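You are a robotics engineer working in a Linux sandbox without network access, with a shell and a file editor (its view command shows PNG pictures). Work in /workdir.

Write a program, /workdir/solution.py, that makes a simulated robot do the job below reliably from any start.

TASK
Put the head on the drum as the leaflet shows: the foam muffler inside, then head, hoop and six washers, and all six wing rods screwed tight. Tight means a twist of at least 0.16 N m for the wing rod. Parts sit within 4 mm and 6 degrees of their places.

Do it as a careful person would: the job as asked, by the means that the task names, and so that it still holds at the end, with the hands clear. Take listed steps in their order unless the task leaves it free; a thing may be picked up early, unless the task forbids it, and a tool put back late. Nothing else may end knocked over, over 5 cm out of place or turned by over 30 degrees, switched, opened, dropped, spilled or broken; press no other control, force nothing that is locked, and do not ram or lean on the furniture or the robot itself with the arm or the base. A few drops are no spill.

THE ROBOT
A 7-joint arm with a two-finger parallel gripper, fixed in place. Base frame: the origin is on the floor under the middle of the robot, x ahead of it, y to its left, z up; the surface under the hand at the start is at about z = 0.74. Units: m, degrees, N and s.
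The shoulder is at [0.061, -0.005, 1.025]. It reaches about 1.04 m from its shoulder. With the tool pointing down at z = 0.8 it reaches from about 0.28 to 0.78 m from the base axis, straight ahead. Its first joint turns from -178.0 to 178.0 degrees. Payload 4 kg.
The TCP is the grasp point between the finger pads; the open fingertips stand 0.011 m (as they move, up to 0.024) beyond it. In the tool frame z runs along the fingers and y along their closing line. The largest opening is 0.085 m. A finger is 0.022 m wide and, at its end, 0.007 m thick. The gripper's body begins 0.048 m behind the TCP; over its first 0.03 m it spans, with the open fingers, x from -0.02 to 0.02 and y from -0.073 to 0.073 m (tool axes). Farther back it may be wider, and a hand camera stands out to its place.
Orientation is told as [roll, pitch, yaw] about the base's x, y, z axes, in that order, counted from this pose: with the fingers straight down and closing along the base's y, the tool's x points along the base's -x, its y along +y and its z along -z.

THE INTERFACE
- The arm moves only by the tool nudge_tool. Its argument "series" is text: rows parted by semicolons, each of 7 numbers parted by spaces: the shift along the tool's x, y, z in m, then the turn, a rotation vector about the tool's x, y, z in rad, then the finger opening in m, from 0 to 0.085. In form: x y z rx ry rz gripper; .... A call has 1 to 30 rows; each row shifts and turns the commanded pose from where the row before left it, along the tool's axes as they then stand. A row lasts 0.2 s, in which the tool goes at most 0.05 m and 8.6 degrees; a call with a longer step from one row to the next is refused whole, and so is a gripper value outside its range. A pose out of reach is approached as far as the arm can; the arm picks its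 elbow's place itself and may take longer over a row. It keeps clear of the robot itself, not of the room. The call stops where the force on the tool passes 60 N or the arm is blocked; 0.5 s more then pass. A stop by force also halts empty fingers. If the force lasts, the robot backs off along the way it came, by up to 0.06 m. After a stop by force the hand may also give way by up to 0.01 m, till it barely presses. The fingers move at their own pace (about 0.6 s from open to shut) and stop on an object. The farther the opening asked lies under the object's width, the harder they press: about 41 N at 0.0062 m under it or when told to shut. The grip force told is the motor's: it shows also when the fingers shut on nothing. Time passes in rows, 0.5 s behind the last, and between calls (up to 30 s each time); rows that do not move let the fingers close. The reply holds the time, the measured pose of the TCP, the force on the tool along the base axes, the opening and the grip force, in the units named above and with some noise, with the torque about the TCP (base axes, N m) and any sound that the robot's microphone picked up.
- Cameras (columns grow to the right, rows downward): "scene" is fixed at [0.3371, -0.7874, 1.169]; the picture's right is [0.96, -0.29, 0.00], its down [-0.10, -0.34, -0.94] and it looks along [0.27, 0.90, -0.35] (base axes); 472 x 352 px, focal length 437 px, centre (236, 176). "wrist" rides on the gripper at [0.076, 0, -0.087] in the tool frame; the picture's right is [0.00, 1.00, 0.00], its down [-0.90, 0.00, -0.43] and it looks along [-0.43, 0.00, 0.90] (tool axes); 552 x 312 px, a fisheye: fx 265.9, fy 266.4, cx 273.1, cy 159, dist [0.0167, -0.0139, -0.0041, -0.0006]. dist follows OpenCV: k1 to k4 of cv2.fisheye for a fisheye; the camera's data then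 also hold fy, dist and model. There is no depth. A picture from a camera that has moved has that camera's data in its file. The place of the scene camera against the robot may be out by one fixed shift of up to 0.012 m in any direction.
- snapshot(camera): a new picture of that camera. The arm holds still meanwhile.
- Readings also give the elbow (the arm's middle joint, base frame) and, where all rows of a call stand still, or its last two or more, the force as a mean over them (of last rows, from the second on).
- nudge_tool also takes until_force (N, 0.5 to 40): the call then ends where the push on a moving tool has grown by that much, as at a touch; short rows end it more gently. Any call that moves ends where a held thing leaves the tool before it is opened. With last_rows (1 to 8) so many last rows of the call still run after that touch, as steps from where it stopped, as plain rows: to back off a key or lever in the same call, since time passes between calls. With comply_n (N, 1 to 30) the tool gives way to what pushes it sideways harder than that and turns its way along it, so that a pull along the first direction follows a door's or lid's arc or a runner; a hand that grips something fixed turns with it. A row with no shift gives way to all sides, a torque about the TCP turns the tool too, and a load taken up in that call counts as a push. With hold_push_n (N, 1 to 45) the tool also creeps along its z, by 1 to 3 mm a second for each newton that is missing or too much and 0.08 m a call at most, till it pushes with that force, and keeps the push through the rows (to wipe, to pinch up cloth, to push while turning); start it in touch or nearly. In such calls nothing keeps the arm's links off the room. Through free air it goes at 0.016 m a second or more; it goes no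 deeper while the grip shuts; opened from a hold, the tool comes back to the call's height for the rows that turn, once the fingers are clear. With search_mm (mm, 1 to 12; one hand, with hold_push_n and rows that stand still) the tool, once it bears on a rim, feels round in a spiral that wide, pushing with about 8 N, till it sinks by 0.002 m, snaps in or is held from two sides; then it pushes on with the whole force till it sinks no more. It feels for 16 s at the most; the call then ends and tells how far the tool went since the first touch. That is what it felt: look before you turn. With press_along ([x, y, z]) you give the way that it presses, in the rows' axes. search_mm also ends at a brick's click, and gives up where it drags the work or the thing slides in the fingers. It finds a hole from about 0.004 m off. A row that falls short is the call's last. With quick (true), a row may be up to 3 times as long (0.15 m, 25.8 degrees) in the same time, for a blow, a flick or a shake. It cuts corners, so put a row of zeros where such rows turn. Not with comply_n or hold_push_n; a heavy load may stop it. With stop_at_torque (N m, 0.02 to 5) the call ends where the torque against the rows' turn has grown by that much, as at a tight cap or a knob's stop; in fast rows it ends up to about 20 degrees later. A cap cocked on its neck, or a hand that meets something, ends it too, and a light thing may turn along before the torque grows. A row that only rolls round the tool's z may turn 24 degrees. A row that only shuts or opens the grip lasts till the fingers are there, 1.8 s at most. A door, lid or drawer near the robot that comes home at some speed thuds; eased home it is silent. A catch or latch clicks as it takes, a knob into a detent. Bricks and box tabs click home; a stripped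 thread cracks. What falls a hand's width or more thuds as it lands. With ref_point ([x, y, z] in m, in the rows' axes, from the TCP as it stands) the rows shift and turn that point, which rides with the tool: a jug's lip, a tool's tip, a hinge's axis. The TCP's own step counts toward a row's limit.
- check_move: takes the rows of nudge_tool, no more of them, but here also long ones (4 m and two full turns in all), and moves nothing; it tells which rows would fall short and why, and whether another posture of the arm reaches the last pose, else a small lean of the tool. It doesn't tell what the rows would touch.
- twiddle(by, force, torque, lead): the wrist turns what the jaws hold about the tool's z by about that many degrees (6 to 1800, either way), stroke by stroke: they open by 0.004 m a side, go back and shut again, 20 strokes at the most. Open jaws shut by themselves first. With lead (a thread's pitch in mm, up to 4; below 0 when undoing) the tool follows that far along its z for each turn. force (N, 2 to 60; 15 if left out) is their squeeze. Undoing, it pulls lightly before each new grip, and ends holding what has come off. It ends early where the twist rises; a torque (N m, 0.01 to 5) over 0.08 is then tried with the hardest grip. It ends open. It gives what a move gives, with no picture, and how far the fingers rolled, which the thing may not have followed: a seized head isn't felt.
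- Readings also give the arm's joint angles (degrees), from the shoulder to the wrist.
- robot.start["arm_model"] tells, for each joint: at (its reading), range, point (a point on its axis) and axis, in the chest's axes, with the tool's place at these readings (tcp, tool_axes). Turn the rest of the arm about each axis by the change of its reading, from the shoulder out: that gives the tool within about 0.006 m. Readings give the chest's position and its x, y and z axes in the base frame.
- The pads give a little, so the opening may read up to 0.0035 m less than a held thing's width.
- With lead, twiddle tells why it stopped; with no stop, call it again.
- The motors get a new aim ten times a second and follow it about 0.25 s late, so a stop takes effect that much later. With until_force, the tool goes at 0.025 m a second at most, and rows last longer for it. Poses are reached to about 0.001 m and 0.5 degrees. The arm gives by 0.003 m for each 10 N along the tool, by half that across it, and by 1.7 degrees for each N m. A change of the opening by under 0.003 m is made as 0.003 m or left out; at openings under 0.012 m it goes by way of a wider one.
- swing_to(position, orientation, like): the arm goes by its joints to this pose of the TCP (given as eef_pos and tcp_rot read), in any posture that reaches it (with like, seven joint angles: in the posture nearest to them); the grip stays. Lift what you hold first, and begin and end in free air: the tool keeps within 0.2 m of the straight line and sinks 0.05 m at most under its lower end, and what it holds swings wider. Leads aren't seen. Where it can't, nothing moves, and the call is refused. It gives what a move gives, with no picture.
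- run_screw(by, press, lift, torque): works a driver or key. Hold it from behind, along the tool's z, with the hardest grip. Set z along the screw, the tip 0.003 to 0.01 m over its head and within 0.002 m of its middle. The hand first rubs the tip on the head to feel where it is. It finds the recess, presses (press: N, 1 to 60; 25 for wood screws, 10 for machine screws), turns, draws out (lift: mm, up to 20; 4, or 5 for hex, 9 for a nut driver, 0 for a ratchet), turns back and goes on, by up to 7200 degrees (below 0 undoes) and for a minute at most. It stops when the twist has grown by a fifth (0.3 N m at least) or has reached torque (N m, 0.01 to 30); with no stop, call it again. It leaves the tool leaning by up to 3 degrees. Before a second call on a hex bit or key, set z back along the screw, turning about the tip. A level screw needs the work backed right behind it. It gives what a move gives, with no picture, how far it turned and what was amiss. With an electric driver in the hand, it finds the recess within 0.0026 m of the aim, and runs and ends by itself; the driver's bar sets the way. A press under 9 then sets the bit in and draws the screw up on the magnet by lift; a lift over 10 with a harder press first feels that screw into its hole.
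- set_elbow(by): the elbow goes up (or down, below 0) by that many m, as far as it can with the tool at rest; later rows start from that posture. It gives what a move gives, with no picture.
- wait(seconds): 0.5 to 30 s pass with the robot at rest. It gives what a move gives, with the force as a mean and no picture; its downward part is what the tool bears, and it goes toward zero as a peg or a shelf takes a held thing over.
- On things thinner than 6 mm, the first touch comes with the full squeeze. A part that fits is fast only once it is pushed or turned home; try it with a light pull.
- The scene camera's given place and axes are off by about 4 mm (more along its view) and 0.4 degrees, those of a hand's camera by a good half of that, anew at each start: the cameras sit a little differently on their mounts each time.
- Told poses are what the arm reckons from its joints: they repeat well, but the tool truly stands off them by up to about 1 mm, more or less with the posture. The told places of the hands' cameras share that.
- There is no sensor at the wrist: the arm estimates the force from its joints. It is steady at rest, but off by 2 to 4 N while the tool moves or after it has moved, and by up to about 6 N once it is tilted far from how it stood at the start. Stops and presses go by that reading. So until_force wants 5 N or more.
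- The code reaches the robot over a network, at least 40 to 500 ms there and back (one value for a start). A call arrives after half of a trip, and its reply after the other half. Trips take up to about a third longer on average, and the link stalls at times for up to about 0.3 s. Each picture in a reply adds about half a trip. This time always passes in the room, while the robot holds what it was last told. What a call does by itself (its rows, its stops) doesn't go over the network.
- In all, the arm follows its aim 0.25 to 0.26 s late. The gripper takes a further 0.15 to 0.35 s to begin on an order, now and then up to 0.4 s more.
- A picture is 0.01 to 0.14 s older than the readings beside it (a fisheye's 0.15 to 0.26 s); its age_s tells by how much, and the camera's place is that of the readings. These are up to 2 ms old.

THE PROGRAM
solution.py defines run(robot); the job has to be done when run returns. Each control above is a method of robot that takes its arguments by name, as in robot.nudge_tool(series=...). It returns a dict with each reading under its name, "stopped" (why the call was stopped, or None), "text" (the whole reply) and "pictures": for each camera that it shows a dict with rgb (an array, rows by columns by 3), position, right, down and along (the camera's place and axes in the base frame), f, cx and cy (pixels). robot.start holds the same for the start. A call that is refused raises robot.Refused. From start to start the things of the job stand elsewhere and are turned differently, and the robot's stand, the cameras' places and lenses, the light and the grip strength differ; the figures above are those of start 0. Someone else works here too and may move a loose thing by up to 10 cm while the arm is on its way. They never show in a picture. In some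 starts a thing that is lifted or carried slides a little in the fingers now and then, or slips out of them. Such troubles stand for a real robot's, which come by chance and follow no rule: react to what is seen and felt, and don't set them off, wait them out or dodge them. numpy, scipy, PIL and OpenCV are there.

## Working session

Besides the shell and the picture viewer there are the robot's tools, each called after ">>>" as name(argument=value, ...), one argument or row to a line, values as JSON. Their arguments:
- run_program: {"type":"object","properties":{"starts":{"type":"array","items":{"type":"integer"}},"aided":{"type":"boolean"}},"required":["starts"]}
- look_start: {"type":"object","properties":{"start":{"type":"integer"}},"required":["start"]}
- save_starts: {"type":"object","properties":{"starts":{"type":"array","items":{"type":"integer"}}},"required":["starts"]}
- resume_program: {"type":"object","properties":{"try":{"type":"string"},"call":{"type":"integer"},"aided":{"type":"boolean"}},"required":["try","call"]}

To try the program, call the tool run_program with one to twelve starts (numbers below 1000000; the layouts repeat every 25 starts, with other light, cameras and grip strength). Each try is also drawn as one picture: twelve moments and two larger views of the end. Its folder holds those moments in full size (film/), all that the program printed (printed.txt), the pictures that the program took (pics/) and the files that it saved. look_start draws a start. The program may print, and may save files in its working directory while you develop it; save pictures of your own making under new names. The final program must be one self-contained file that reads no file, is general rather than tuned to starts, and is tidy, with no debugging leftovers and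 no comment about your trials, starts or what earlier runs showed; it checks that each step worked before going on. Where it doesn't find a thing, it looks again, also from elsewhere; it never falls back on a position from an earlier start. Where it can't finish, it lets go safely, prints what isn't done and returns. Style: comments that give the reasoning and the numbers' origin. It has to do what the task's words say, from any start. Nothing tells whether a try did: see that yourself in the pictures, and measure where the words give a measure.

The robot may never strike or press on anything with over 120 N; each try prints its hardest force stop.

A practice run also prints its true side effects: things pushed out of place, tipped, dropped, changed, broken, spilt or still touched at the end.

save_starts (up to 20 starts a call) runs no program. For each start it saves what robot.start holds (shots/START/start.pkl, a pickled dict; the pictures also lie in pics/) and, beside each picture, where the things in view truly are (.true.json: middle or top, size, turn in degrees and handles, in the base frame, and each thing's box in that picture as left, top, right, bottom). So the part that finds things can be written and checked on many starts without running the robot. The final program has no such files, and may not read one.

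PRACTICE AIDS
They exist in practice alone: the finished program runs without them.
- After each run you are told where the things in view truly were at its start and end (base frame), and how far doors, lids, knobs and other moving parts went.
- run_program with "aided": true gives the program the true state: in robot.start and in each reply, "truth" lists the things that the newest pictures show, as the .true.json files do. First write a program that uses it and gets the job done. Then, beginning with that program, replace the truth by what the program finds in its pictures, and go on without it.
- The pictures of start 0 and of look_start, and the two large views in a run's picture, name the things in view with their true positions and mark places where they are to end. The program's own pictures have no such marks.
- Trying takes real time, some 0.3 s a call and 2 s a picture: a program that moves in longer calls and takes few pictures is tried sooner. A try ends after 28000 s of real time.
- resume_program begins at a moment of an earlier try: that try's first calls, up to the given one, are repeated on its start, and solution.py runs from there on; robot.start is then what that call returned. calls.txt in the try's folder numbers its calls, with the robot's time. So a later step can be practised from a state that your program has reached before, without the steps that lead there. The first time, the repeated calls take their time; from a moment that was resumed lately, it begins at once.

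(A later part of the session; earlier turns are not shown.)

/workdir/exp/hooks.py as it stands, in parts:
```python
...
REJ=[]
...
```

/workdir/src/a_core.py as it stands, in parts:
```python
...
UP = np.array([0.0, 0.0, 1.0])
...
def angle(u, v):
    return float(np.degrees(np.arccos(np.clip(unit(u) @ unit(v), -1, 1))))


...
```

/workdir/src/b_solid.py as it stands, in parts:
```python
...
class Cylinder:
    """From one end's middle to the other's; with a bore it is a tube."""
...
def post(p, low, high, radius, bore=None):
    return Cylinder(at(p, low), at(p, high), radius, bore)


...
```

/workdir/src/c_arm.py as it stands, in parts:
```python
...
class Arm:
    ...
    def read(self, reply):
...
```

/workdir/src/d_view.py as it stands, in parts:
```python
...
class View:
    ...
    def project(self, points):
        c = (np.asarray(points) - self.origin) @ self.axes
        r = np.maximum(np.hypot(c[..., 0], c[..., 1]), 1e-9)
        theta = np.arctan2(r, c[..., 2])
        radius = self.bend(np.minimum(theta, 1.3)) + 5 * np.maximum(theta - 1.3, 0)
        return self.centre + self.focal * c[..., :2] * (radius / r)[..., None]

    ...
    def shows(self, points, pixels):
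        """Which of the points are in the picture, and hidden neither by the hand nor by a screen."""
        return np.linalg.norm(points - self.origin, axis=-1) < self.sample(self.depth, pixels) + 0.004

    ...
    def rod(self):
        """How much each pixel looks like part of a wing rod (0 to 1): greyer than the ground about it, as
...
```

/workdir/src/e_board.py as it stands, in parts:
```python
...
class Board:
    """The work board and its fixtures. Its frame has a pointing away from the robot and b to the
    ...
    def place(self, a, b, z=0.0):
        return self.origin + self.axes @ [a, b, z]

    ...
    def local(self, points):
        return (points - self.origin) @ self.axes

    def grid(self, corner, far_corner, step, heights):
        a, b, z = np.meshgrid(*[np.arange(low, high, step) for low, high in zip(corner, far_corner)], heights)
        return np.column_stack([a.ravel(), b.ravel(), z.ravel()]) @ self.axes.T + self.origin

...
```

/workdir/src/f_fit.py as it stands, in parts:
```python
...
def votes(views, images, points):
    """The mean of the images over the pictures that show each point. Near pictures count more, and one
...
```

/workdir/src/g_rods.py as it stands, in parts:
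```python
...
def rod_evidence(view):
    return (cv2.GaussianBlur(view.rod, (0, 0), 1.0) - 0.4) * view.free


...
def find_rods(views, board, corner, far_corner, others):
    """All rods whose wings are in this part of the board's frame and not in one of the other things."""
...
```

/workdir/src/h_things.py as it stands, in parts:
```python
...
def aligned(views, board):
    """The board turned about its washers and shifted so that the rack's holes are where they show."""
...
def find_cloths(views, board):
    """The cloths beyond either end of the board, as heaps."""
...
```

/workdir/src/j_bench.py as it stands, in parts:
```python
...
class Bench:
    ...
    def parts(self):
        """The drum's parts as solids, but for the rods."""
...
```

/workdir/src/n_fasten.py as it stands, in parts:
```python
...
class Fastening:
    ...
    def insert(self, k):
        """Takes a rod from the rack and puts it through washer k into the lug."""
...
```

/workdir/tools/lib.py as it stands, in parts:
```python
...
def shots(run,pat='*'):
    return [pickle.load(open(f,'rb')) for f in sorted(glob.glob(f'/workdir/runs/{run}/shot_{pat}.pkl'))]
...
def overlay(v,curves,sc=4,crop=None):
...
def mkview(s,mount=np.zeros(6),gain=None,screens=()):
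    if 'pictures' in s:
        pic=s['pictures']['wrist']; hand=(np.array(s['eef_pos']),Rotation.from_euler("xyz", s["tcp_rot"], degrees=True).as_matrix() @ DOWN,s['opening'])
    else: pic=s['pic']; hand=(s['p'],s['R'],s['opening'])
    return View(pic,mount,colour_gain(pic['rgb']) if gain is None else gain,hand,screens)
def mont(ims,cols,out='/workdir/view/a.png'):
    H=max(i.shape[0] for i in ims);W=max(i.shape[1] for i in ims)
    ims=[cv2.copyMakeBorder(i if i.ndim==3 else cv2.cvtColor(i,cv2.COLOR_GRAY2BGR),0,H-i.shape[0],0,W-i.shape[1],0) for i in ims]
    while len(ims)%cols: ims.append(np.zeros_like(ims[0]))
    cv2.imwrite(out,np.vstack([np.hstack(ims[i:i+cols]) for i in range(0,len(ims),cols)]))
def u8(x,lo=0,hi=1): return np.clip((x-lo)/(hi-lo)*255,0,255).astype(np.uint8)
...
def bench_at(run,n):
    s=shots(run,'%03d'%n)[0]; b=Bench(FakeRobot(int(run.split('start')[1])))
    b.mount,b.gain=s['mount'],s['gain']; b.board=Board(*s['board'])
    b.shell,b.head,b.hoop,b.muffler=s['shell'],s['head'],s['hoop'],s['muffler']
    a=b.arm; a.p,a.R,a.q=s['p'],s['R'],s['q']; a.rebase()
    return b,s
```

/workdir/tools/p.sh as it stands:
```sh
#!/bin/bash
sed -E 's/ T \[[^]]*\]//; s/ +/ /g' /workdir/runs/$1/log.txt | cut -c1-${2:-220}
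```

```bash
cd /workdir && ls tools exp runs | tr '\n' ' '; cat tools/rods.py; for s in 102 121; do tools/p.sh 023_start$s 150 | awk '/===== rack/,/===== draw/' | grep 'PLAN\|MISHAP\|no plan\|survey\|probe.*depth 0.01\|^ shut' | cut -c1-150 | head -48; done
```

```text
exp: base.py dev.py e1.py e10.py e11.py e12.py e13.py e14.py e2.py e3.py e4.py e5.py e6.py e7.py e8.py e9.py hooks.py j1.py k1.py r1.py  runs: 002_start1 004_start0 005_start0 006_start0 007_start0 008_start2 009_start0 009_start25 010_start0 011_start0 011_start25 011_start50 011_start75 012_start0 012_start25 012_start50 012_start75 013_start0 014_start0 014_start25 014_start50 014_start75 015_start0 016_start0 016_start25 016_start50 016_start75 017_start50 018_start0 019_start0 020_start100 020_start101 020_start102 020_start105 020_start106 020_start108 020_start114 020_start115 020_start116 020_start120 020_start121 020_start124 021_start100 021_start102 021_start105 021_start106 021_start115 021_start121 022_start100 022_start102 023_start100 023_start102 023_start105 023_start106 023_start114 023_start115 023_start121 023_start124 var_e10_0 var_e10_1 var_e10_2 var_e10_3 var_e12_0 var_e12_1 var_e12_2 var_e12_3 var_e7_0 var_e7_1 var_e7_2 var_e7_3 var_e8_0 var_e8_1 var_e8_2 var_e8_3  tools: lib.py mk.sh mont.py p.sh rods.py show.py truths.py import json, pickle, numpy as np
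for s in range(25):
    d=pickle.load(open(f'shots/{s}/start.pkl','rb'))
    th={}
    for cam in ['scene','wrist']:
        for t in json.load(open(f'shots/{s}/pics/000_{cam}.true.json'))['things']:
            th[(t['name'],tuple(t['centre']))]=t
    sh=[t for k,t in th.items() if 'shell' in k[0] or 'hoop' in k[0] or 'head' in k[0]][0]
    off=[0.035,0] if 'shell' in sh['name'] else [0.025,-0.295] if 'hoop' in sh['name'] else [0.022,0.295]
    yaw={5:45,6:-45}.get(s,0); c,sn=np.cos(np.radians(yaw)),np.sin(np.radians(yaw))
    o=np.array(sh['centre'][:2])-off[0]*np.array([c,sn])-off[1]*np.array([-sn,c])
    out=[]
    for k,t in sorted(th.items()):
        if 'rod' in k[0] or 'muff' in k[0]:
            v=np.array(t['centre'][:2])-o; a,b=v@[c,sn],v@[-sn,c]
            out.append('%s(%d,%d,%d|y%d t%d)'%('M' if 'muff' in k[0] else '',a*1000,b*1000,t['centre'][2]*1000,t.get('yaw',0)-yaw,t.get('tilt',0)))
    print(s,o.round(3),' '.join(out))
no plan [-0.1216 0.2673 0.7813]
PLAN w 0.0045 lean 24 theta 60 cam 0.9 way [0. 0. 1.] inner [-0.0382 -0. 0.0017] hole None heading -51 cpu 52
 shut | p [0.4653 0.4561 0.7695] err [-0.5 -0.1 0.4] F [ 0.4 -1. 1.8] op 0.0049 27.1 q [ 38 49 -19 98 60 20 36] t 490.3 
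PLAN w 0.0045 lean 7 theta 105 cam -1.0 way [0. 0. 1.] inner [0.0382 0. 0.0286] hole None heading -68 cpu 55
 shut | p [0.4416 0.4059 0.7677] err [ 0.2 -0.3 -0.3] F [ 0.5 -0.7 2. ] op 0.0049 26.4 q [ 45 48 -6 90 12 36 -45] t 528.0 
PLAN w 0.032 lean 36 theta 60 cam 0.9 way [0. 0. 1.] inner [-0.0076 0. 0.0228] hole 0 heading -30 cpu 58
 shut | p [0.5006 0.1862 0.781 ] err [-0.1 0.1 -0. ] F [-0.2 -1.2 2.8] op 0.0323 29.7 q [ -4 49 -7 102 -45 45 130] t 579.9 
 probe 0 0 depth 0.0162 | p [0.4955 0.246 0.8386] err [-0.1 0.1 -0.2] F [1.2 0.8 2.5] op 0.0323 29.5 q [ 63 51 2 110 77 61 22] t 596.2 
PLAN w 0.0045 lean 7 theta 105 cam 1.0 way [0. 0. 1.] inner [-0.0382 0. 0.0286] hole None heading -127 cpu 61
 shut | p [0.4281 0.4915 0.7679] err [ 0.2 -0. 0.3] F [-1.7 0.2 2. ] op 0.0049 27.1 q [ 35 61 -40 75 48 54 125] t 625.6 
MISHAP the move was stopped: stopped in row 9: the held thing left the tool; the commanded pose is now the measured one t 630.1
PLAN w 0.032 lean 20 theta 75 cam 1.0 way [0. 0. 1.] inner [-0.0055 -0. 0.0217] hole 5 heading -15 cpu 64
 shut | p [0.4389 0.2744 0.7673] err [0.1 0. 0.3] F [-0.7 -1. 1.9] op 0.0319 29.7 q [ 17 40 -15 120 -27 3 54] t 666.2 
 probe 1 -2 depth 0.0165 | p [0.4958 0.4758 0.8338] err [-0.3 0.5 -0.5] F [-0.6 -1.9 2.7] op 0.0319 29.5 q [86 71 21 77 66 64 40] t 700.2 
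no plan [-0.122 0.2687 0.7739]
PLAN w 0.032 lean 37 theta 60 cam 0.9 way [0. 0. 1.] inner [-0.0076 0. 0.0218] hole 4 heading 120 cpu 70
 shut | p [0.3907 0.3971 0.7662] err [-0.1 0.3 -0.1] F [-2.2 -2.8 0.6] op 0.0323 29.8 q [ 21 50 -13 106 -60 31 130] t 794.7 
 probe 0 0 depth 0.0160 | p [0.5277 0.4032 0.8383] err [ 0.2 0. -0. ] F [-4. -1.8 1.2] op 0.0323 30.1 q [ 22 66 14 64 -68 88 -45] t 810.2 
PLAN w 0.032 lean 7 theta 90 cam -1.0 way [0. 0. 1.] inner [-0.0005 -0. 0.0215] hole 2 heading -15 cpu 72
 shut | p [0.4514 0.4372 0.7646] err [1.4 2.1 3.7] F [-0.5 0.8 5.5] op 0.0319 29.9 q [ 51 56 12 71 -20 58 -55] t 845.2 
 probe 0 0 depth 0.0159 | p [0.4954 0.3349 0.8346] err [ 0.4 -0.1 0.1] F [ 0.8 -1.8 2.5] op 0.0319 29.5 q [ 73 73 2 101 -88 -88 6] t 866.7 
PLAN w 0.032 lean 16 theta 90 cam -1.0 way [0. 0. 1.] inner [-0.0005 -0. 0.0245] hole 3 heading 0 cpu 73
 shut | p [0.3847 0.1804 0.7706] err [ 0.2 -0.2 0.2] F [-1.3 -2.6 3.9] op 0.0 24.1 q [ 11 35 -8 130 -53 12 -147] t 907.5 
MISHAP the fingers missed a thing t 910.5
PLAN w 0.032 lean 49 theta 45 cam 0.7 way [0. 0. 1.] inner [-0.0096 0. 0.0209] hole 1 heading -75 cpu 75
 shut | p [0.3818 0.2072 0.7655] err [ 0.4 0. -0.4] F [-0.9 -2.1 2.4] op 0.0323 29.8 q [ 76 53 7 132 -88 -44 0] t 953.1 
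MISHAP the arm would not swing: it found no way there; nothing moved t 956.6
no plan [-0.1218 0.2684 0.7775]
no plan [-0.1219 0.2688 0.7734]
survey shot 121 t 1060.2 cpu 88
no plan [-0.1216 0.2654 0.7831]
PLAN w 0.032 lean 35 theta 60 cam 0.9 way [0. 0. 1.] inner [-0.0076 0. 0.0218] hole 1 heading 90 cpu 92
 shut | p [0.3834 0.2058 0.7667] err [0. 0.1 0. ] F [ 0.5 -0.9 2.4] op 0.0323 29.4 q [ 72 44 17 133 -88 -24 12] t 1120.3 
MISHAP the arm would not swing: it found no way there; nothing moved t 1123.7
no plan [-0.1218 0.2682 0.7783]
no plan [-0.1219 0.2682 0.7756]
survey shot 152 t 1238.2 cpu 104
no plan [-0.1222 0.2692 0.7743]
PLAN w 0.032 lean 50 theta 45 cam 0.7 way [0. 0. 1.] inner [-0.0076 -0. 0.0239] hole 1 heading -75 cpu 108
 shut | p [0.377 0.2081 0.7664] err [ 0.5 -0.2 -0.1] F [ 1. -1.2 2.4] op 0.0319 29.7 q [ 81 53 12 131 -93 -41 5] t 1289.9 
 probe -2 0 depth 0.0162 | p [0.5089 0.3041 0.8453] err [-0.2 -0.4 -0.2] F [0.4 0.3 1.5] op 0.0319 30.0 q [52 63 -1 57 35 92 43] t 1314.5 
no plan [-0.1223 0.2691 0.7736]
no plan [-0.1223 0.2684 0.7761]
survey shot 178 t 1404.6 cpu 118
no plan [-0.1206 0.2561 0.7851]
no plan [-0.1225 0.2694 0.7741]
no plan [-0.1212 0.2669 0.7813]
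survey shot 203 t 1533.8 cpu 133
PLAN w 0.032 lean 4 theta 75 cam 1.0 way [0. 0. 1.] inner [-0.0075 -0. 0.0207] hole 1 heading -30 cpu 30
 shut | p [0.4816 0.4202 0.7772] err [ 1.7 -2.3 3.5] F [-2.1 -2.8 4. ] op 0.0323 24.4 q [ 44 52 -2 78 3 47 140] t 305.6 
 probe 0 0 depth 0.0154 | p [0.4963 0.3908 0.8327] err [0.1 1.5 0.6] F [-4.1 6.2 2.5] op 0.0319 25.1 q [72 69 1 77 71 83 33] t 321.1 
PLAN w 0.0045 lean 5 theta 75 cam -1.0 way [0. 0. 1.] inner [0.0382 0. 0.0112] hole None heading 106 cpu 33
 shut | p [0.452 0.4938 0.7659] err [0. 0.2 0.2] F [-0.4 0.6 0.8] op 0.0048 21.8 q [ 55 59 12 63 -17 59 -82] t 352.8 
PLAN w 0.0045 lean 41 theta 60 cam 0.9 way [0. 0. 1.] inner [-0.0402 0. 0.0027] hole None heading -25 cpu 35
 shut | p [0.4869 0.6161 0.7687] err [-0.3 0. -1.2] F [-4.1 2.5 0.3] op 0.0048 22.4 q [ 76 63 21 73 33 22 -44] t 389.7 
PLAN w 0.0045 lean 6 theta 105 cam -1.0 way [0. 0. 1.] inner [0.0382 0. 0.0286] hole None heading -86 cpu 39
 shut | p [0.6432 0.3311 0.7802] err [ 0.1 -0.1 -0.4] F [0.4 1.7 0.5] op 0.0048 22.0 q [ 38 73 33 33 -30 86 -167] t 431.0 
PLAN w 0.032 lean 21 theta 75 cam 1.0 way [0. 0. 1.] inner [-0.0055 0. 0.0217] hole 4 heading -15 cpu 41
 shut | p [0.4276 0.2623 0.7658] err [1.7 0.6 3.4] F [0.2 0.6 5.3] op 0.0319 24.8 q [ 13 42 -12 114 -35 22 105] t 473.2 
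 probe 0 0 depth 0.0164 | p [0.495 0.5307 0.8339] err [-0.2 1. -0.4] F [-3.4 3.8 3.2] op 0.0319 25.1 q [86 75 22 62 60 69 50] t 487.1 
PLAN w 0.032 lean 21 theta 75 cam 1.0 way [0. 0. 1.] inner [-0.0055 0. 0.0217] hole 0 heading 90 cpu 44
 shut | p [0.385 0.3402 0.7664] err [ 0.4 -2.7 3.5] F [-2.3 -5. 6.7] op 0.0319 25.1 q [ 67 40 17 120 32 7 -80] t 536.1 
 probe 0 0 depth 0.0163 | p [0.5138 0.311 0.834 ] err [ 1. -0.9 -0.3] F [0.6 0.7 0.8] op 0.0319 24.9 q [ 0 63 -2 103 -87 74 -15] t 552.1 
PLAN w 0.032 lean 53 theta 45 cam 0.7 way [0. 0. 1.] inner [-0.0076 -0. 0.0209] hole 2 heading 120 cpu 46
 shut | p [0.393 0.4134 0.7634] err [ 0.2 -0.7 0.3] F [-2.7 0.4 -0.3] op 0.0319 24.5 q [ 20 58 -5 105 100 -49 -22] t 596.1 
MISHAP the arm would not swing: it found no way there; nothing moved t 604.0
survey shot 74 t 670.9 cpu 53
survey shot 98 t 784.9 cpu 69
PLAN w 0.032 lean 36 theta 60 cam 0.9 way [0. 0. 1.] inner [-0.0076 -0. 0.0218] hole 2 heading 120 cpu 72
 shut | p [0.3911 0.4204 0.7656] err [-0.2 0.4 -0. ] F [-0.7 -0.3 0.9] op 0.0319 24.6 q [ 24 51 -13 104 -57 30 127] t 851.7 
 probe 0 0 depth 0.0160 | p [0.5268 0.4086 0.8383] err [ 0.4 -0.1 -0. ] F [-0.4 1.2 -0.9] op 0.0319 24.6 q [ 22 67 13 64 -69 88 -46] t 867.4 
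PLAN w 0.032 lean 32 theta 30 cam 0.5 way [0. 0. 1.] inner [ 0.0003 -0. 0.019 ] hole 3 heading -45 cpu 75
 shut | p [0.5064 0.0371 0.7816] err [0.9 1.4 3.2] F [3. 4.2 0.9] op 0.0323 24.7 q [ -8 62 -23 68 14 84 150] t 910.4 
MISHAP the move was stopped: stopped in row 2: the held thing left the tool; the commanded pose is now the measured one t 919.0
survey shot 115 t 968.0 cpu 79
survey shot 139 t 1072.7 cpu 96
survey shot 149 t 1134.3 cpu 100
survey shot 173 t 1242.8 cpu 116
survey shot 183 t 1300.4 cpu 121
survey shot 207 t 1405.3 cpu 137
survey shot 217 t 1468.1 cpu 142
PLAN w 0.007 lean 17 theta 60 cam 0.9 way [0. 0. 1.] inner [-0.0016 0. 0.0227] hole 5 heading 120 cpu 147
 shut | p [0.5597 0.4134 0.7938] err [-0.1 0.5 1.2] F [-1.2 2.1 0.6] op 0.0068 24.8 q [ 52 72 28 34 -13 88 -100] t 1520.4 
 probe 0 0 depth 0.0159 | p [0.5257 0.5525 0.8441] err [-0.3 -0.8 0.1] F [-0.3 -0.4 0.6] op 0.0068 24.6 q [ 26 73 -5 45 -57 76 -66] t 1532.6 
survey shot 240 t 1595.5 cpu 157
survey shot 264 t 1708.4 cpu 173
```

```bash
cd /workdir && tools/p.sh 023_start121 150 | awk '/t 596.1/,/t 1520/' | grep -v '^ SWING\|hole [0-5] tilt\|aligned' | cut -c1-130 | head -70; cat > /tmp/e4.py <<'E'
import sys; sys.path.insert(0,'/workdir/tools')
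from lib import *
for n in (64,70,74,105,110,115,130,139,207,217):
    s=shots('023_start121','%03d'%n)[0]; B=Board(*s['board'])
    print(n,s['t'],[((B.local(np.array(t['centre']))*1000).round().astype(int).tolist(),t['tilt']) for t in s['truth'] if 'rod' in t['name'] and abs(t['centre'][2]-.79)>.001])
E
python3 /tmp/e4.py
```

```text
 shut | p [0.393 0.4134 0.7634] err [ 0.2 -0.7 0.3] F [-2.7 0.4 -0.3] op 0.0319 24.5 q [ 20 58 -5 105 100 -49 -22] t 596.1 
 lifted | p [0.393 0.4127 0.8338] err [-0.1 -0.9 0.7] F [-0.1 -0.8 -0.8] op 0.0319 24.5 q [ 21 48 -4 107 105 -52 -32] t 598.1 
MISHAP the arm would not swing: it found no way there; nothing moved t 604.0
survey shot 74 t 670.9 cpu 53
 rod [-277 287 746] hole None tilt 96 m 398 s 0.63 err [-0.1 0.7 -0.6] tilt 96 yaw 1
 rod [-184 -124 753] hole None tilt 70 m 265 s 0.60 err [-0.7 -0.4 0.7] tilt 72 yaw -2
 REJ [-130 309 795] hole None tilt 29 m 74 s 0.41 err [11.1 -2.2 5. ] tilt 0 yaw 2
 REJ [-139 153 797] hole None tilt 37 m 83 s 0.32 err [ 3.4 -16.1 7.2] tilt 0 yaw 6
 REJ [ 24 105 774] hole None tilt 82 m 187 s 0.32 err [ 50.9 -53.2 12.7] tilt 96 yaw -64
 REJ [-154 308 796] hole None tilt 28 m 76 s 0.43 err [-12.3 -3.4 6. ] tilt 0 yaw -2
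 REJ [-140 152 797] hole None tilt 38 m 82 s 0.34 err [ 2.2 -17.1 6.7] tilt 0 yaw 4
 REJ [ -5 95 771] hole None tilt 77 m 163 s 0.34 err [ 21.7 -63.1 10.1] tilt 96 yaw 29
 REJ [-126 168 825] hole None tilt 130 m 78 s 0.33 err [15.7 -2. -5.9] tilt 3 yaw -13
survey shot 98 t 784.9 cpu 69
 rod [-276 287 747] hole None tilt 97 m 400 s 0.58 err [0.1 0.4 0.2] tilt 96 yaw 1
 rod [-184 -124 752] hole None tilt 74 m 364 s 0.74 err [-1.3 0.1 0. ] tilt 72 yaw -0
 REJ [ 201 -111 757] hole None tilt 99 m 273 s 0.30 err [383.9 13.2 4.7] tilt 72 yaw -87
 REJ [ -46 -378 775] hole None tilt 110 m 249 s 0.37 err [ 137.3 -254.1 22.7] tilt 72 yaw -46
 REJ [224 224 744] hole None tilt 85 m 137 s 0.39 err [365.3 7.2 -45.9] tilt 0 yaw 31
 REJ [ -14 -193 767] hole None tilt 101 m 254 s 0.36 err [169. -69.1 15.2] tilt 72 yaw 22
 REJ [ -81 -322 778] hole None tilt 91 m 274 s 0.36 err [ 102.2 -198.1 26.4] tilt 72 yaw -56
 REJ [ -45 -213 778] hole None tilt 108 m 277 s 0.35 err [137.4 -88.9 26.2] tilt 72 yaw 68
study shot 101 t 833.5 cpu 70
 rod [-276 286 746] hole None tilt 96 m 433 s 0.62 err [ 0.4 -0.4 -0.6] tilt 96 yaw -1
PLAN w 0.032 lean 36 theta 60 cam 0.9 way [0. 0. 1.] inner [-0.0076 -0. 0.0218] hole 2 heading 120 cpu 72
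 down floor -0.0001 off [ 0.0001 -0.0001 -0.001 ] | p [0.3913 0.42 0.7648] err [0. 0. 0.] F [-1.1 -0.7 1.4] op 0.0405 0.0 q [ 24 5
 shut | p [0.3911 0.4204 0.7656] err [-0.2 0.4 -0. ] F [-0.7 -0.3 0.9] op 0.0319 24.6 q [ 24 51 -13 104 -57 30 127] t 851.7 
 lifted | p [0.391 0.4202 0.836 ] err [-0.2 0.1 0.2] F [-0.1 1. -2.4] op 0.0319 24.5 q [ 26 42 -10 103 -51 38 116] t 853.8 
 hover share 0.56 tip moved [0.0004 0.0008 0.0004] hole 1.00 moved [-0.0001 0.0003 0.0008] miss [-0.0004 -0.0014 0. ]
 in hand shot 102 true-model [-0.3 0.3 -0.3] tilt 2/0
 probe 0 0 depth 0.0160 | p [0.5268 0.4086 0.8383] err [ 0.4 -0.1 -0. ] F [-0.4 1.2 -0.9] op 0.0319 24.6 q [ 22 67 13 64 -69 88 -4
study shot 105 t 891.8 cpu 73
 rod [-184 -124 755] hole None tilt 61 m 379 s 0.48 err [-1.7 -0.5 2.5] tilt 72 yaw -4
PLAN w 0.032 lean 32 theta 30 cam 0.5 way [0. 0. 1.] inner [ 0.0003 -0. 0.019 ] hole 3 heading -45 cpu 75
 down floor 0.0003 off [ 0. -0. -0.0015] | p [0.5055 0.0357 0.7812] err [ 0. -0. 2.8] F [1.6 1.6 1. ] op 0.0405 0.0 q [ -8 62 -23 
 shut | p [0.5064 0.0371 0.7816] err [0.9 1.4 3.2] F [3. 4.2 0.9] op 0.0323 24.7 q [ -8 62 -23 68 14 84 150] t 910.4 
 lifted | p [0.5051 0.0361 0.8523] err [-0.4 0.4 -0.4] F [ 0.6 2.3 -3.8] op 0.0323 24.4 q [ -9 56 -25 66 13 92 149] t 913.2 
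MISHAP the move was stopped: stopped in row 2: the held thing left the tool; the commanded pose is now the measured one t 919.0
survey shot 115 t 968.0 cpu 79
 REJ [ 31 103 769] hole None tilt 78 m 180 s 0.31 err [ 116.6 -119. 5.4] tilt 75 yaw -58
 REJ [ 24 105 773] hole None tilt 80 m 180 s 0.31 err [ 109.6 -117.8 8.9] tilt 75 yaw -60
 REJ [ -3 96 772] hole None tilt 79 m 159 s 0.32 err [ 82.7 -126.4 7.9] tilt 75 yaw 36
survey shot 139 t 1072.7 cpu 96
 REJ [ 199 -110 747] hole None tilt 78 m 371 s 0.31 err [ 284.1 -331.9 -16.9] tilt 75 yaw 51
 REJ [-132 305 796] hole None tilt 34 m 54 s 0.31 err [ 8.9 -6.5 6.4] tilt 0 yaw 3
 REJ [ -81 -316 763] hole None tilt 90 m 180 s 0.39 err [ 60.6 -485.4 -27.5] tilt 0 yaw 29
 REJ [ -46 -377 773] hole None tilt 114 m 250 s 0.38 err [ 96.1 -546.1 -17.1] tilt 0 yaw 37
 REJ [ 25 103 773] hole None tilt 82 m 180 s 0.31 err [ 109.8 -119.3 9. ] tilt 75 yaw 85
 REJ [ -45 -211 769] hole None tilt 86 m 274 s 0.31 err [ 97.2 -380.3 -20.5] tilt 0 yaw -35
 REJ [ 65 -193 766] hole None tilt 101 m 209 s 0.37 err [ 207.3 -362.6 -24. ] tilt 0 yaw 84
 REJ [-138 290 808] hole None tilt 67 m 57 s 0.32 err [ 3. -21.5 18. ] tilt 0 yaw 7
survey shot 149 t 1134.3 cpu 100
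 REJ [-155 266 795] hole None tilt 30 m 69 s 0.30 err [-14.4 2.7 5.2] tilt 0 yaw 8
 REJ [ 24 104 772] hole None tilt 75 m 184 s 0.31 err [ 109.1 -118.3 7.6] tilt 75 yaw -69
 REJ [ 26 103 769] hole None tilt 78 m 176 s 0.33 err [ 111. -119.4 5. ] tilt 75 yaw -53
 REJ [ -2 96 771] hole None tilt 77 m 153 s 0.32 err [ 82.6 -126. 7.3] tilt 75 yaw 34
survey shot 173 t 1242.8 cpu 116
 REJ [195 -77 750] hole None tilt 79 m 308 s 0.30 err [ 279. -300.2 -14.1] tilt 75 yaw -86
 REJ [ -40 -210 778] hole None tilt 108 m 286 s 0.32 err [ 100.5 -379.5 -12.2] tilt 0 yaw -37
 REJ [194 -94 747] hole None tilt 87 m 281 s 0.30 err [ 278.1 -316.3 -17.2] tilt 75 yaw 73
 REJ [ -41 -211 778] hole None tilt 109 m 291 s 0.32 err [ 99.9 -379.9 -12. ] tilt 0 yaw -37
 REJ [ -80 -314 763] hole None tilt 92 m 177 s 0.37 err [ 60.2 -483.2 -27.1] tilt 0 yaw 28
 REJ [-129 305 796] hole None tilt 37 m 83 s 0.37 err [12.1 -6. 6.2] tilt 0 yaw 8
 REJ [ 191 -160 761] hole None tilt 100 m 253 s 0.32 err [ 331.6 -329.6 -29.4] tilt 0 yaw 6
 REJ [ -42 -380 775] hole None tilt 111 m 219 s 0.40 err [ 99. -549.6 -15.3] tilt 0 yaw 36
 REJ [199 43 745] hole None tilt 83 m 259 s 0.31 err [ 283.9 -179.8 -19.2] tilt 75 yaw 82
 REJ [ 63 -191 778] hole None tilt 104 m 247 s 0.32 err [ 203.7 -360.9 -11.6] tilt 0 yaw -88
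 REJ [ 60 -191 772] hole None tilt 90 m 223 s 0.33 err [ 200.9 -360.5 -18.3] tilt 0 yaw 87
 REJ [198 38 748] hole None tilt 78 m 270 s 0.31 err [ 282.4 -184.3 -15.8] tilt 75 yaw 49
survey shot 183 t 1300.4 cpu 121
64 576.6 [([-275, 284, 747], 96), ([-183, -124, 752], 72)]
70 656.0 [([-276, 286, 747], 96), ([-183, -124, 752], 72)]
74 670.9 [([-276, 286, 747], 96), ([-183, -124, 752], 72)]
105 891.8 [([-183, -124, 752], 72)]
110 949.5 [([-85, 222, 764], 75)]
115 968.0 [([-85, 222, 764], 75)]
130 1036.7 [([-85, 222, 764], 75)]
139 1072.7 [([-85, 222, 764], 75)]
207 1405.3 [([-85, 223, 764], 75)]
217 1468.1 [([-85, 222, 764], 75)]
```

```bash
cd /workdir && tools/p.sh 023_start102 150 | grep -B3 'no plan' | grep -v '^ SWING\|hole [0-5] tilt\|aligned\|^--' | cut -c1-130 | head -30
```

```text
 REJ [-162 345 788] hole None tilt 36 m 29 s 0.37 err [ 13.9 -38.4 30.1] tilt 60 yaw -11
 REJ [-210 227 746] hole None tilt 75 m 158 s 0.34 err [-5. -6.9 -1.5] tilt 96 yaw -31
 REJ [-208 229 748] hole None tilt 71 m 161 s 0.30 err [-3. -5.7 1.5] tilt 96 yaw -55
no plan [-0.1216 0.2673 0.7813]
 rod [-150 157 800] hole None tilt 51 m 126 s 0.44 err [ -8.4 -14.5 10.2] tilt 0 yaw 8
 REJ [-118 235 776] hole None tilt 47 m 21 s 0.37 err [ -0.4 -11. 12.4] tilt 75 yaw 7
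 REJ [-121 265 776] hole None tilt 44 m 13 s 0.34 err [-3.1 18.2 11.9] tilt 75 yaw -3
no plan [-0.122 0.2687 0.7739]
 rod [-119 245 767] hole None tilt 65 m 181 s 0.46 err [-1.4 -0.9 2.7] tilt 75 yaw -14
 REJ [-151 156 802] hole None tilt 52 m 121 s 0.38 err [ -9.5 -14.9 12.4] tilt 0 yaw 10
 REJ [-118 247 778] hole None tilt 110 m 4 s 0.34 err [-0.8 0.4 13.7] tilt 75 yaw -5
no plan [-0.1218 0.2684 0.7775]
 rod [-119 245 765] hole None tilt 72 m 186 s 0.54 err [-0.9 -1.6 1.5] tilt 75 yaw -19
 REJ [-149 163 806] hole None tilt 53 m 91 s 0.30 err [-7.7 -8. 15.5] tilt 0 yaw 16
no plan [-0.1219 0.2688 0.7734]
 rod [-118 243 771] hole None tilt 61 m 187 s 0.45 err [-0.8 -2.7 6.6] tilt 75 yaw -8
 rod [-152 160 801] hole None tilt 51 m 152 s 0.46 err [-10.4 -11.6 11.3] tilt 0 yaw 6
 REJ [-119 249 767] hole None tilt 75 m 26 s 0.33 err [-1.4 2.7 2.7] tilt 75 yaw -17
no plan [-0.1216 0.2654 0.7831]
 rod [-119 245 767] hole None tilt 64 m 172 s 0.48 err [-1.1 -0.6 3.1] tilt 75 yaw -11
 REJ [-151 158 804] hole None tilt 56 m 112 s 0.37 err [ -8.8 -13.2 13.9] tilt 0 yaw 14
 REJ [-120 257 768] hole None tilt 91 m -12 s 0.35 err [-2. 10.9 4.3] tilt 75 yaw -85
no plan [-0.1218 0.2682 0.7783]
 rod [-119 245 766] hole None tilt 68 m 177 s 0.51 err [-1.3 -1.5 2.2] tilt 75 yaw -18
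 rod [-152 160 800] hole None tilt 49 m 116 s 0.44 err [-10.5 -10.8 9.7] tilt 0 yaw 5
no plan [-0.1219 0.2682 0.7756]
 REJ [-119 250 771] hole None tilt 61 m 168 s 0.40 err [-1.4 3.6 7.4] tilt 75 yaw -6
 REJ [-117 243 771] hole None tilt 57 m 4 s 0.37 err [ 1. -3.6 6.6] tilt 75 yaw -10
 REJ [-149 160 804] hole None tilt 54 m 112 s 0.37 err [ -7.2 -11.3 13.6] tilt 0 yaw 17
no plan [-0.1222 0.2692 0.7743]
```

```bash
cd /workdir && grep -n 'study shot' runs/023_start102/log.txt | head -3; cat > /tmp/e5.py <<'E'
import sys; sys.path.insert(0,'/workdir/tools')
from lib import *
ims=[]
def crop(run,n,loc,w=120,h=90,sc=3):
    s=shots(run,'%03d'%n)[0]; v=mkview(s,s['mount'],s['gain']); B=Board(*s['board']); u=v.project(B.place(*loc))
    im=overlay(v,[],sc,(u[0],u[1],w,h)); cv2.putText(im,str(n),(2,12),0,.45,(0,255,0)); return im
for n in (65,66,67): ims.append(crop('023_start102',n,(-.118,.25,.765)))
ims.append(crop('023_start102',8,(-.118,.25,.765)))
for n in (109,110,114,115): ims.append(crop('023_start121',n,(-.085,.222,.764)))
for n in (50,51,52,12): ims.append(crop('023_start105',n,(-.107,.211,.764)))
mont(ims,4)
E
python3 /tmp/e5.py
```

```text
99:study shot 62 t 462.8 cpu 48
108:study shot 65 t 477.8 cpu 50
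116:study shot 68 t 516.5 cpu 53
```

View /workdir/view/a.png

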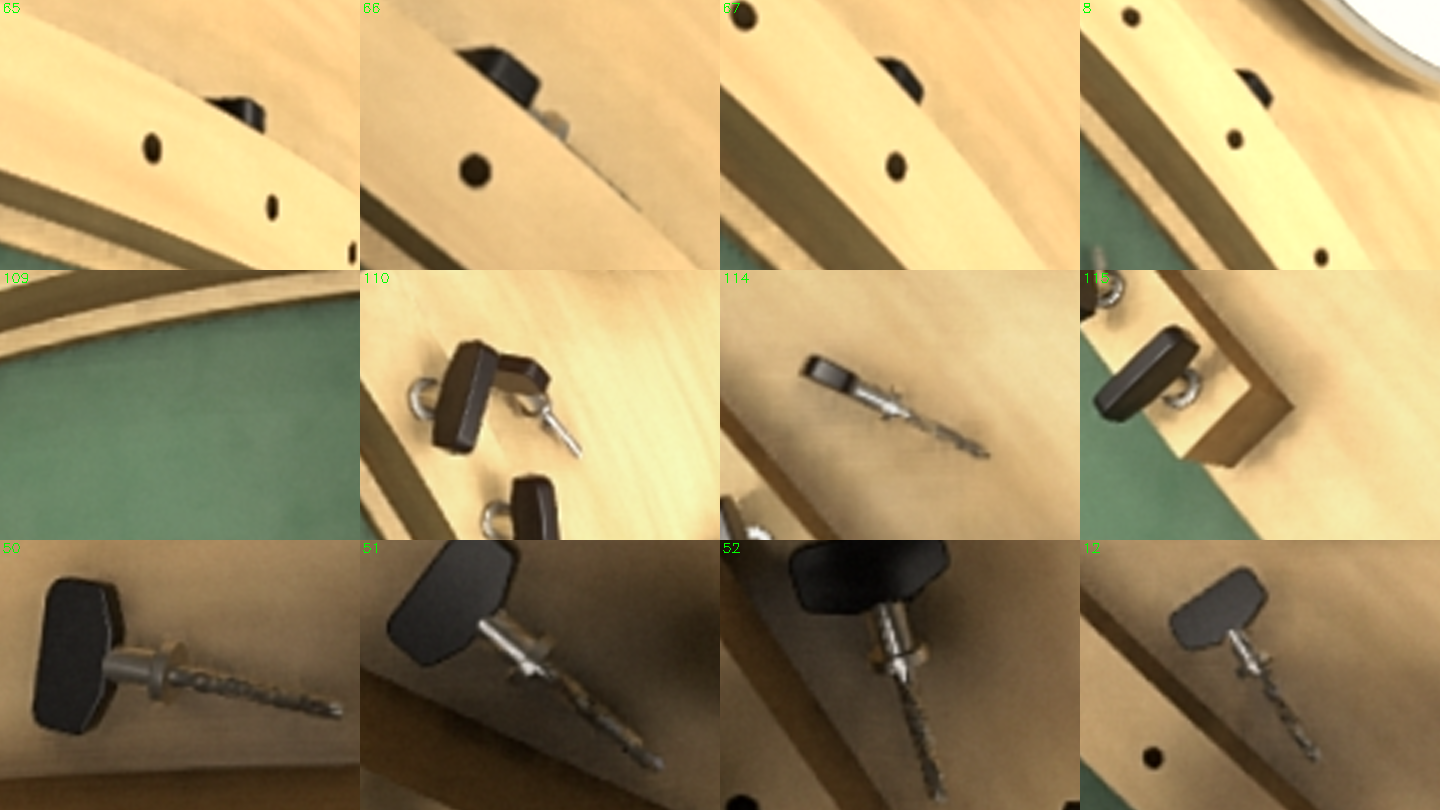

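```bash
cd /workdir && cat > /tmp/e6.py <<'E'
import sys; sys.path.insert(0,'/workdir/tools')
from lib import *
b,s=bench_at('023_start121',115)
def sv(b,run,ns):
    scr=list(b.board.solids)+[post(b.shell[0], Board.TOP, 0.829, 0.1015),Cylinder(b.head[0] - 0.013 * b.head[1][:, 2], b.head[0], 0.107)]
    return [mkview(x,x['mount'],x['gain'],scr) for x in [shots(run,'%03d'%n)[0] for n in ns]]
vs=sv(b,'023_start121',range(106,116))
w=b.board.place(-.075,.245,.77); ims=[]
for v in vs:
    u=v.project(w); print(u,v.shows(w,u),np.linalg.norm(v.origin-w))
    if v.shows(w,u):
        ims.append(overlay(v,[w[None]],2,(u[0],u[1],120,90))); x,y=int(np.clip(u[0]-60,0,v.width-120)),int(np.clip(u[1]-45,0,v.height-90))
        ims.append(cv2.resize(u8(v.rod[y:y+90,x:x+120]),None,fx=2,fy=2))
mont(ims,6)
ev=[rod_evidence(v) for v in vs]
pts=b.board.grid((-.11,.19),(-.05,.28),.004,np.arange(.757,.79,.005))
sc=votes(vs,[cv2.GaussianBlur(i,(0,0),3.5) for i in ev],pts); i=sc.argmax(); print(sc[i],b.board.local(pts[i]))
rods=find_rods(vs,b.board,(-.35,-.25),(.03,.55),b.parts())
for r in rods+REJ: print(b.board.local(r.p),r.hole,round(r.merit),r.share,angle(-r.axis,UP))
E
python3 /tmp/e6.py
```

```text
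[-19.6173  59.038 ] False 0.5501119750173166
[15.8812 26.6721] False 0.44619415516155414
[ 84.3525 -18.5789] False 0.3540991547402352
[207.0389 -64.2505] False 0.2994338641265918
[457.4178  61.1265] True 0.3109584774866699
[498.603  154.3372] True 0.3689478208837647
[403.0876 243.8386] False 0.32302721363533976
[342.3167 159.0003] True 0.25588225637540046
[252.8547  49.6938] True 0.24414754084914098
[160.7379 -47.9216] False 0.3085243081214916
0.041518043203370485 [-0.098  0.246  0.762]
[-0.1428  0.1694  0.815 ] 0 80 0.8385357 0.0
[-0.142   0.2172  0.815 ] 1 83 0.8186184 0.0
[-0.1421  0.3112  0.815 ] 3 122 0.78918374 0.0
[-0.1417  0.3587  0.815 ] 4 97 0.8255397 0.0
[-0.1421  0.2642  0.8176] None 69 0.2846992 32.33280468899028
[-0.1418  0.2629  0.8158] None 55 0.33026624 38.55924883481667
[-0.0007  0.1002  0.7758] None 160 0.20878597 113.48961622713216
[0.0087 0.1037 0.7754] None 178 0.326316 74.76652246235165
[-0.0381  0.0804  0.7798] None 281 0.15756945 123.95197052985752
[-0.0857 -0.0151  0.7651] None -39 0.236945 92.91714502780651
[0.0213 0.1037 0.7744] None 141 0.2711862 84.27274761967034
[-0.0915 -0.016   0.7636] None -64 0.12028396 120.4705920778091
```

View /workdir/view/a.png

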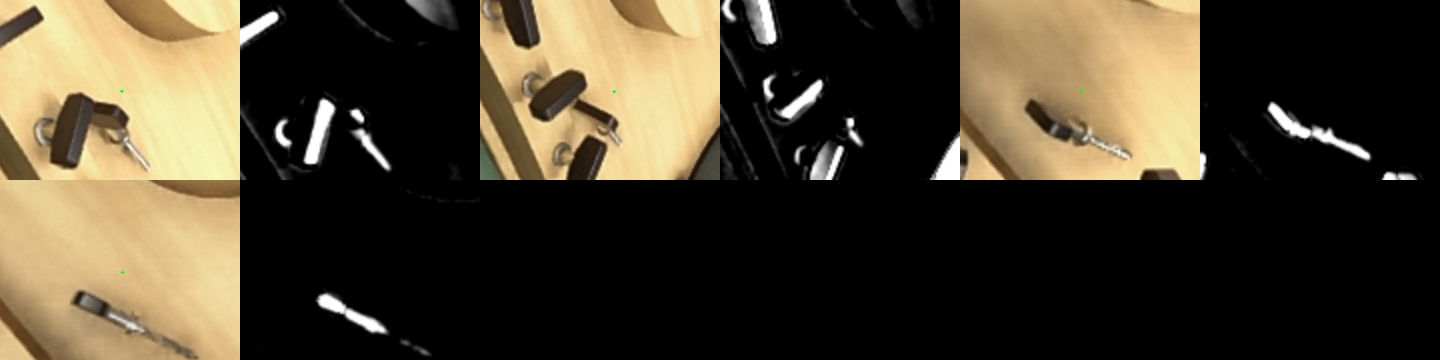

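```bash
cd /workdir && cat > tools/rodbench.py <<'E'
import sys,re,os; sys.path.insert(0,'/workdir/tools')
from lib import *
import lib
from multiprocessing import Pool
def cases(pats,kind,every):
    out=[]
    for pat in pats:
      for d in sorted(glob.glob('/workdir/runs/'+pat)):
        if not os.path.exists(d+'/log.txt'): continue
        ns=[int(m) for m in re.findall(kind+r' shot (\d+)',open(d+'/log.txt').read())]
        if kind=='survey': ns=[n for i,n in enumerate(ns) if i==0 or n-ns[i-1]!=24][:5]
        else: ns=ns[:14]
        out+=[(os.path.basename(d),n,kind) for n in ns[::every]]
    return out
def one(c):
    run,n,kind=c; k=10 if kind=='survey' else 3
    S=[shots(run,'%03d'%i)[0] for i in range(n-k+1,n+1)]; s=S[-1]
    if 'shell' not in s: return c,[],[],[],0
    b,_=bench_at(run,n); t0=_t.process_time()
    scr=list(b.board.solids)+[post(b.shell[0], Board.TOP, 0.829, 0.1015),Cylinder(b.head[0] - 0.013 * b.head[1][:, 2], b.head[0], 0.107)]
    vs=[mkview(x,x['mount'],x['gain'],scr) for x in S]
    cl=find_cloths(vs,b.board)
    if kind=='survey': b.board=aligned(vs,b.board); lo,hi=np.array([-.35,-.25]),np.array([.03,.55])
    else:
        m=b.board.local(np.mean([vs[0].origin,vs[2].origin],0))[:2]; lo,hi=m-.075,m+.075
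    rods=find_rods(vs,b.board,lo,hi,b.parts()+cl)
    T={tuple(t['centre']):t for x in S for t in x['truth'] or [] if 'rod' in t['name']}
    T2=[]
    for cc,t in T.items():
        if all(np.linalg.norm(np.array(cc)-u['centre'])>.004 for u in T2): T2.append(t)
    miss,fp,err=[],[],[]
    for t in T2:
        l=b.board.local(np.array(t['centre']))
        ds=[np.linalg.norm(r.p+r.axis*.0255-t['centre']) for r in rods]
        if ds and min(ds)<.008: r=rods[int(np.argmin(ds))]; err.append((min(ds)*1000,abs(angle(-r.axis,UP)-t['tilt']),r.share,r.merit,r.hole is None))
        elif np.all(l[:2]>lo+.028) and np.all(l[:2]<hi-.028): miss.append(((l*1000).round().astype(int).tolist(),t['tilt']))
    for r in rods:
        if min([np.linalg.norm(r.p+r.axis*.0255-t['centre']) for t in T2]+[1])>.008: fp.append(((b.board.local(r.p+r.axis*.0255)*1000).round().astype(int).tolist(),round(r.merit),round(float(r.share),2)))
    return c,miss,fp,err,_t.process_time()-t0
if __name__=='__main__':
    lib.LOG=lambda *a:0
    cv2.setNumThreads(1)
    C=cases(sys.argv[3:],sys.argv[1],int(sys.argv[2]))
    with Pool(2) as P: R=P.map(one,C,1)
    for c,m,f,e,t in R:
        if m or f: print(c[:2],'MISS' if m else '',m or '','FP' if f else '',f or '')
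    E=np.array([x for r in R for x in r[3] if x[4]])
    print(len(C),'cases miss',sum(len(r[1]) for r in R),'fp',sum(len(r[2]) for r in R),'loose',len(E),'err med/90',np.percentile(E[:,:2],[50,90],axis=0).round(1).tolist(),'share 5%%',np.percentile(E[:,2],5).round(2),'cpu',np.mean([r[4] for r in R]).round(1))
E
export OMP_NUM_THREADS=1 OPENBLAS_NUM_THREADS=1; time python3 tools/rodbench.py survey 1 '021_*' '023_*'; time python3 tools/rodbench.py study 2 '021_*' '023_*'
```

```text
multiprocessing.pool.RemoteTraceback: 
"""
Traceback (most recent call last):
  File "/workdir/tools/rodbench.py", line 19, in one
    b,_=bench_at(run,n); t0=_t.process_time()
                            ^^
NameError: name '_t' is not defined. Did you mean: '_'?
"""

The above exception was the direct cause of the following exception:

Traceback (most recent call last):
  File "/workdir/tools/rodbench.py", line 44, in <module>
    with Pool(2) as P: R=P.map(one,C,1)
                         ~~~~~^^^^^^^^^
NameError: name '_t' is not defined

real	0m2.657s
user	0m1.870s
sys	0m0.608s
multiprocessing.pool.RemoteTraceback: 
"""
Traceback (most recent call last):
  File "/workdir/tools/rodbench.py", line 19, in one
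    b,_=bench_at(run,n); t0=_t.process_time()
                            ^^
NameError: name '_t' is not defined. Did you mean: '_'?
"""

The above exception was the direct cause of the following exception:

Traceback (most recent call last):
  File "/workdir/tools/rodbench.py", line 44, in <module>
    with Pool(2) as P: R=P.map(one,C,1)
                         ~~~~~^^^^^^^^^
NameError: name '_t' is not defined

real	0m2.712s
user	0m2.077s
sys	0m0.535s
```

```bash
cd /workdir && sed -i 's/^import sys,re,os;/import sys,re,os,time as _t;/' tools/rodbench.py; export OMP_NUM_THREADS=1 OPENBLAS_NUM_THREADS=1; time python3 tools/rodbench.py survey 1 '021_*' '023_*' 2>&1 | grep -v '^aligned'; time python3 tools/rodbench.py study 2 '021_*' '023_*'
```

```text
multiprocessing.pool.RemoteTraceback: 
"""
Traceback (most recent call last):
  File "/workdir/tools/rodbench.py", line 20, in one
    scr=list(b.board.solids)+[post(b.shell[0], Board.TOP, 0.829, 0.1015),Cylinder(b.head[0] - 0.013 * b.head[1][:, 2], b.head[0], 0.107)]
                                                                                                      ~~~~~~~~~^^^^^^
IndexError: invalid index to scalar variable.
"""

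The above exception was the direct cause of the following exception:

Traceback (most recent call last):
  File "/workdir/tools/rodbench.py", line 44, in <module>
    with Pool(2) as P: R=P.map(one,C,1)
                         ~~~~~^^^^^^^^^
IndexError: invalid index to scalar variable.
real	0m42.903s
user	1m20.715s
sys	0m1.741s
multiprocessing.pool.RemoteTraceback: 
"""
Traceback (most recent call last):
  File "/workdir/tools/rodbench.py", line 20, in one
    scr=list(b.board.solids)+[post(b.shell[0], Board.TOP, 0.829, 0.1015),Cylinder(b.head[0] - 0.013 * b.head[1][:, 2], b.head[0], 0.107)]
                                                                                                      ~~~~~~~~~^^^^^^
IndexError: invalid index to scalar variable.
"""

The above exception was the direct cause of the following exception:

Traceback (most recent call last):
  File "/workdir/tools/rodbench.py", line 44, in <module>
    with Pool(2) as P: R=P.map(one,C,1)
                         ~~~~~^^^^^^^^^
IndexError: invalid index to scalar variable.

real	0m10.791s
user	0m19.478s
sys	0m0.541s
```

```bash
cd /workdir && python3 - <<'E'
import re
s=open('tools/lib.py').read()
s=s.replace("    a=b.arm; a.p","    if b.head is not None and len(b.head)==3: b.head=(b.head,np.eye(3))\n    if b.muffler is not None and len(b.muffler)==3: b.muffler=None\n    a=b.arm; a.p")
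open('tools/lib.py','w').write(s)
E
export OMP_NUM_THREADS=1 OPENBLAS_NUM_THREADS=1; time python3 tools/rodbench.py survey 1 '021_*' '023_*' 2>&1 | grep -v '^aligned' | tail -30; time python3 tools/rodbench.py study 2 '021_*' '023_*' 2>&1 | tail -20
```

```text
('021_start100', 12)   FP [([-50, -207, 773], 133, 0.46)]
('021_start102', 12)   FP [([-47, -212, 768], 256, 0.42)]
('021_start102', 95) MISS [([-142, 359, 790], 0), ([-142, 406, 790], 0), ([-141, 219, 790], 0)] FP [([13, 116, 782], 150, 0.5)]
('021_start105', 12)   FP [([-47, -218, 764], 255, 0.51)]
('021_start106', 12)   FP [([-42, -218, 761], 208, 0.46), ([13, -98, 773], 223, 0.46)]
('021_start115', 12)   FP [([-9, -194, 765], 192, 0.5)]
('021_start115', 67) MISS [([-141, 358, 790], 0), ([-141, 405, 833], 4), ([-140, 405, 790], 0)] FP [([-4, -188, 771], 94, 0.56)]
('021_start121', 12) MISS [([-182, -124, 752], 72)] FP [([-51, -205, 779], 197, 0.52)]
('021_start121', 64) MISS [([-141, 263, 790], 0)] FP [([-5, -200, 760], 278, 0.44)]
('023_start102', 13)   FP [([-4, -190, 768], 192, 0.55)]
('023_start102', 121) MISS [([-142, 265, 790], 0)] FP [([-48, -213, 758], 159, 0.46)]
('023_start102', 178) MISS [([-142, 405, 790], 0)] FP [([-5, -190, 768], 188, 0.58)]
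('023_start102', 203) MISS [([-143, 217, 790], 0)] FP [([-156, 217, 793], 106, 0.44)]
('023_start105', 167) MISS [([-142, 311, 790], 0), ([-142, 264, 790], 0)]  
('023_start106', 13) MISS [([-141, 358, 790], 0), ([-141, 170, 790], 0)] FP [([-11, -193, 767], 250, 0.46)]
('023_start114', 13)   FP [([-11, -192, 767], 247, 0.55)]
('023_start121', 13) MISS [([-183, -124, 752], 72)]  
('023_start121', 74) MISS [([-143, 169, 790], 0), ([-141, 311, 790], 0)]  
('023_start121', 115) MISS [([-85, 222, 764], 75)]  
('023_start121', 149) MISS [([-141, 263, 790], 0), ([-85, 222, 764], 75)]  
('023_start121', 183) MISS [([-141, 263, 790], 0), ([-85, 223, 764], 75)] FP [([-41, -228, 758], 150, 0.42)]
29 cases miss 23 fp 17 loose 88 err med/90 [[1.4, 2.1], [2.5, 5.0]] share 5%% 0.5 cpu 3.2
('021_start100', 32) MISS [([-248, 403, 750], 75)]  
('021_start102', 15)   FP [([-167, 362, 774], 144, 0.43)]
('021_start105', 23) MISS [([-129, 440, 757], 60)]  
('021_start105', 36)   FP [([-185, 357, 741], 279, 0.74)]
('021_start115', 34)   FP [([-109, 296, 793], 197, 0.43)]
48 cases miss 2 fp 3 loose 62 err med/90 [[1.6, 2.1], [3.5, 8.7]] share 5%% 0.43 cpu 1.0
real	0m48.520s
user	1m33.303s
sys	0m1.432s

real	0m24.478s
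user	0m46.533s
sys	0m0.826s
```

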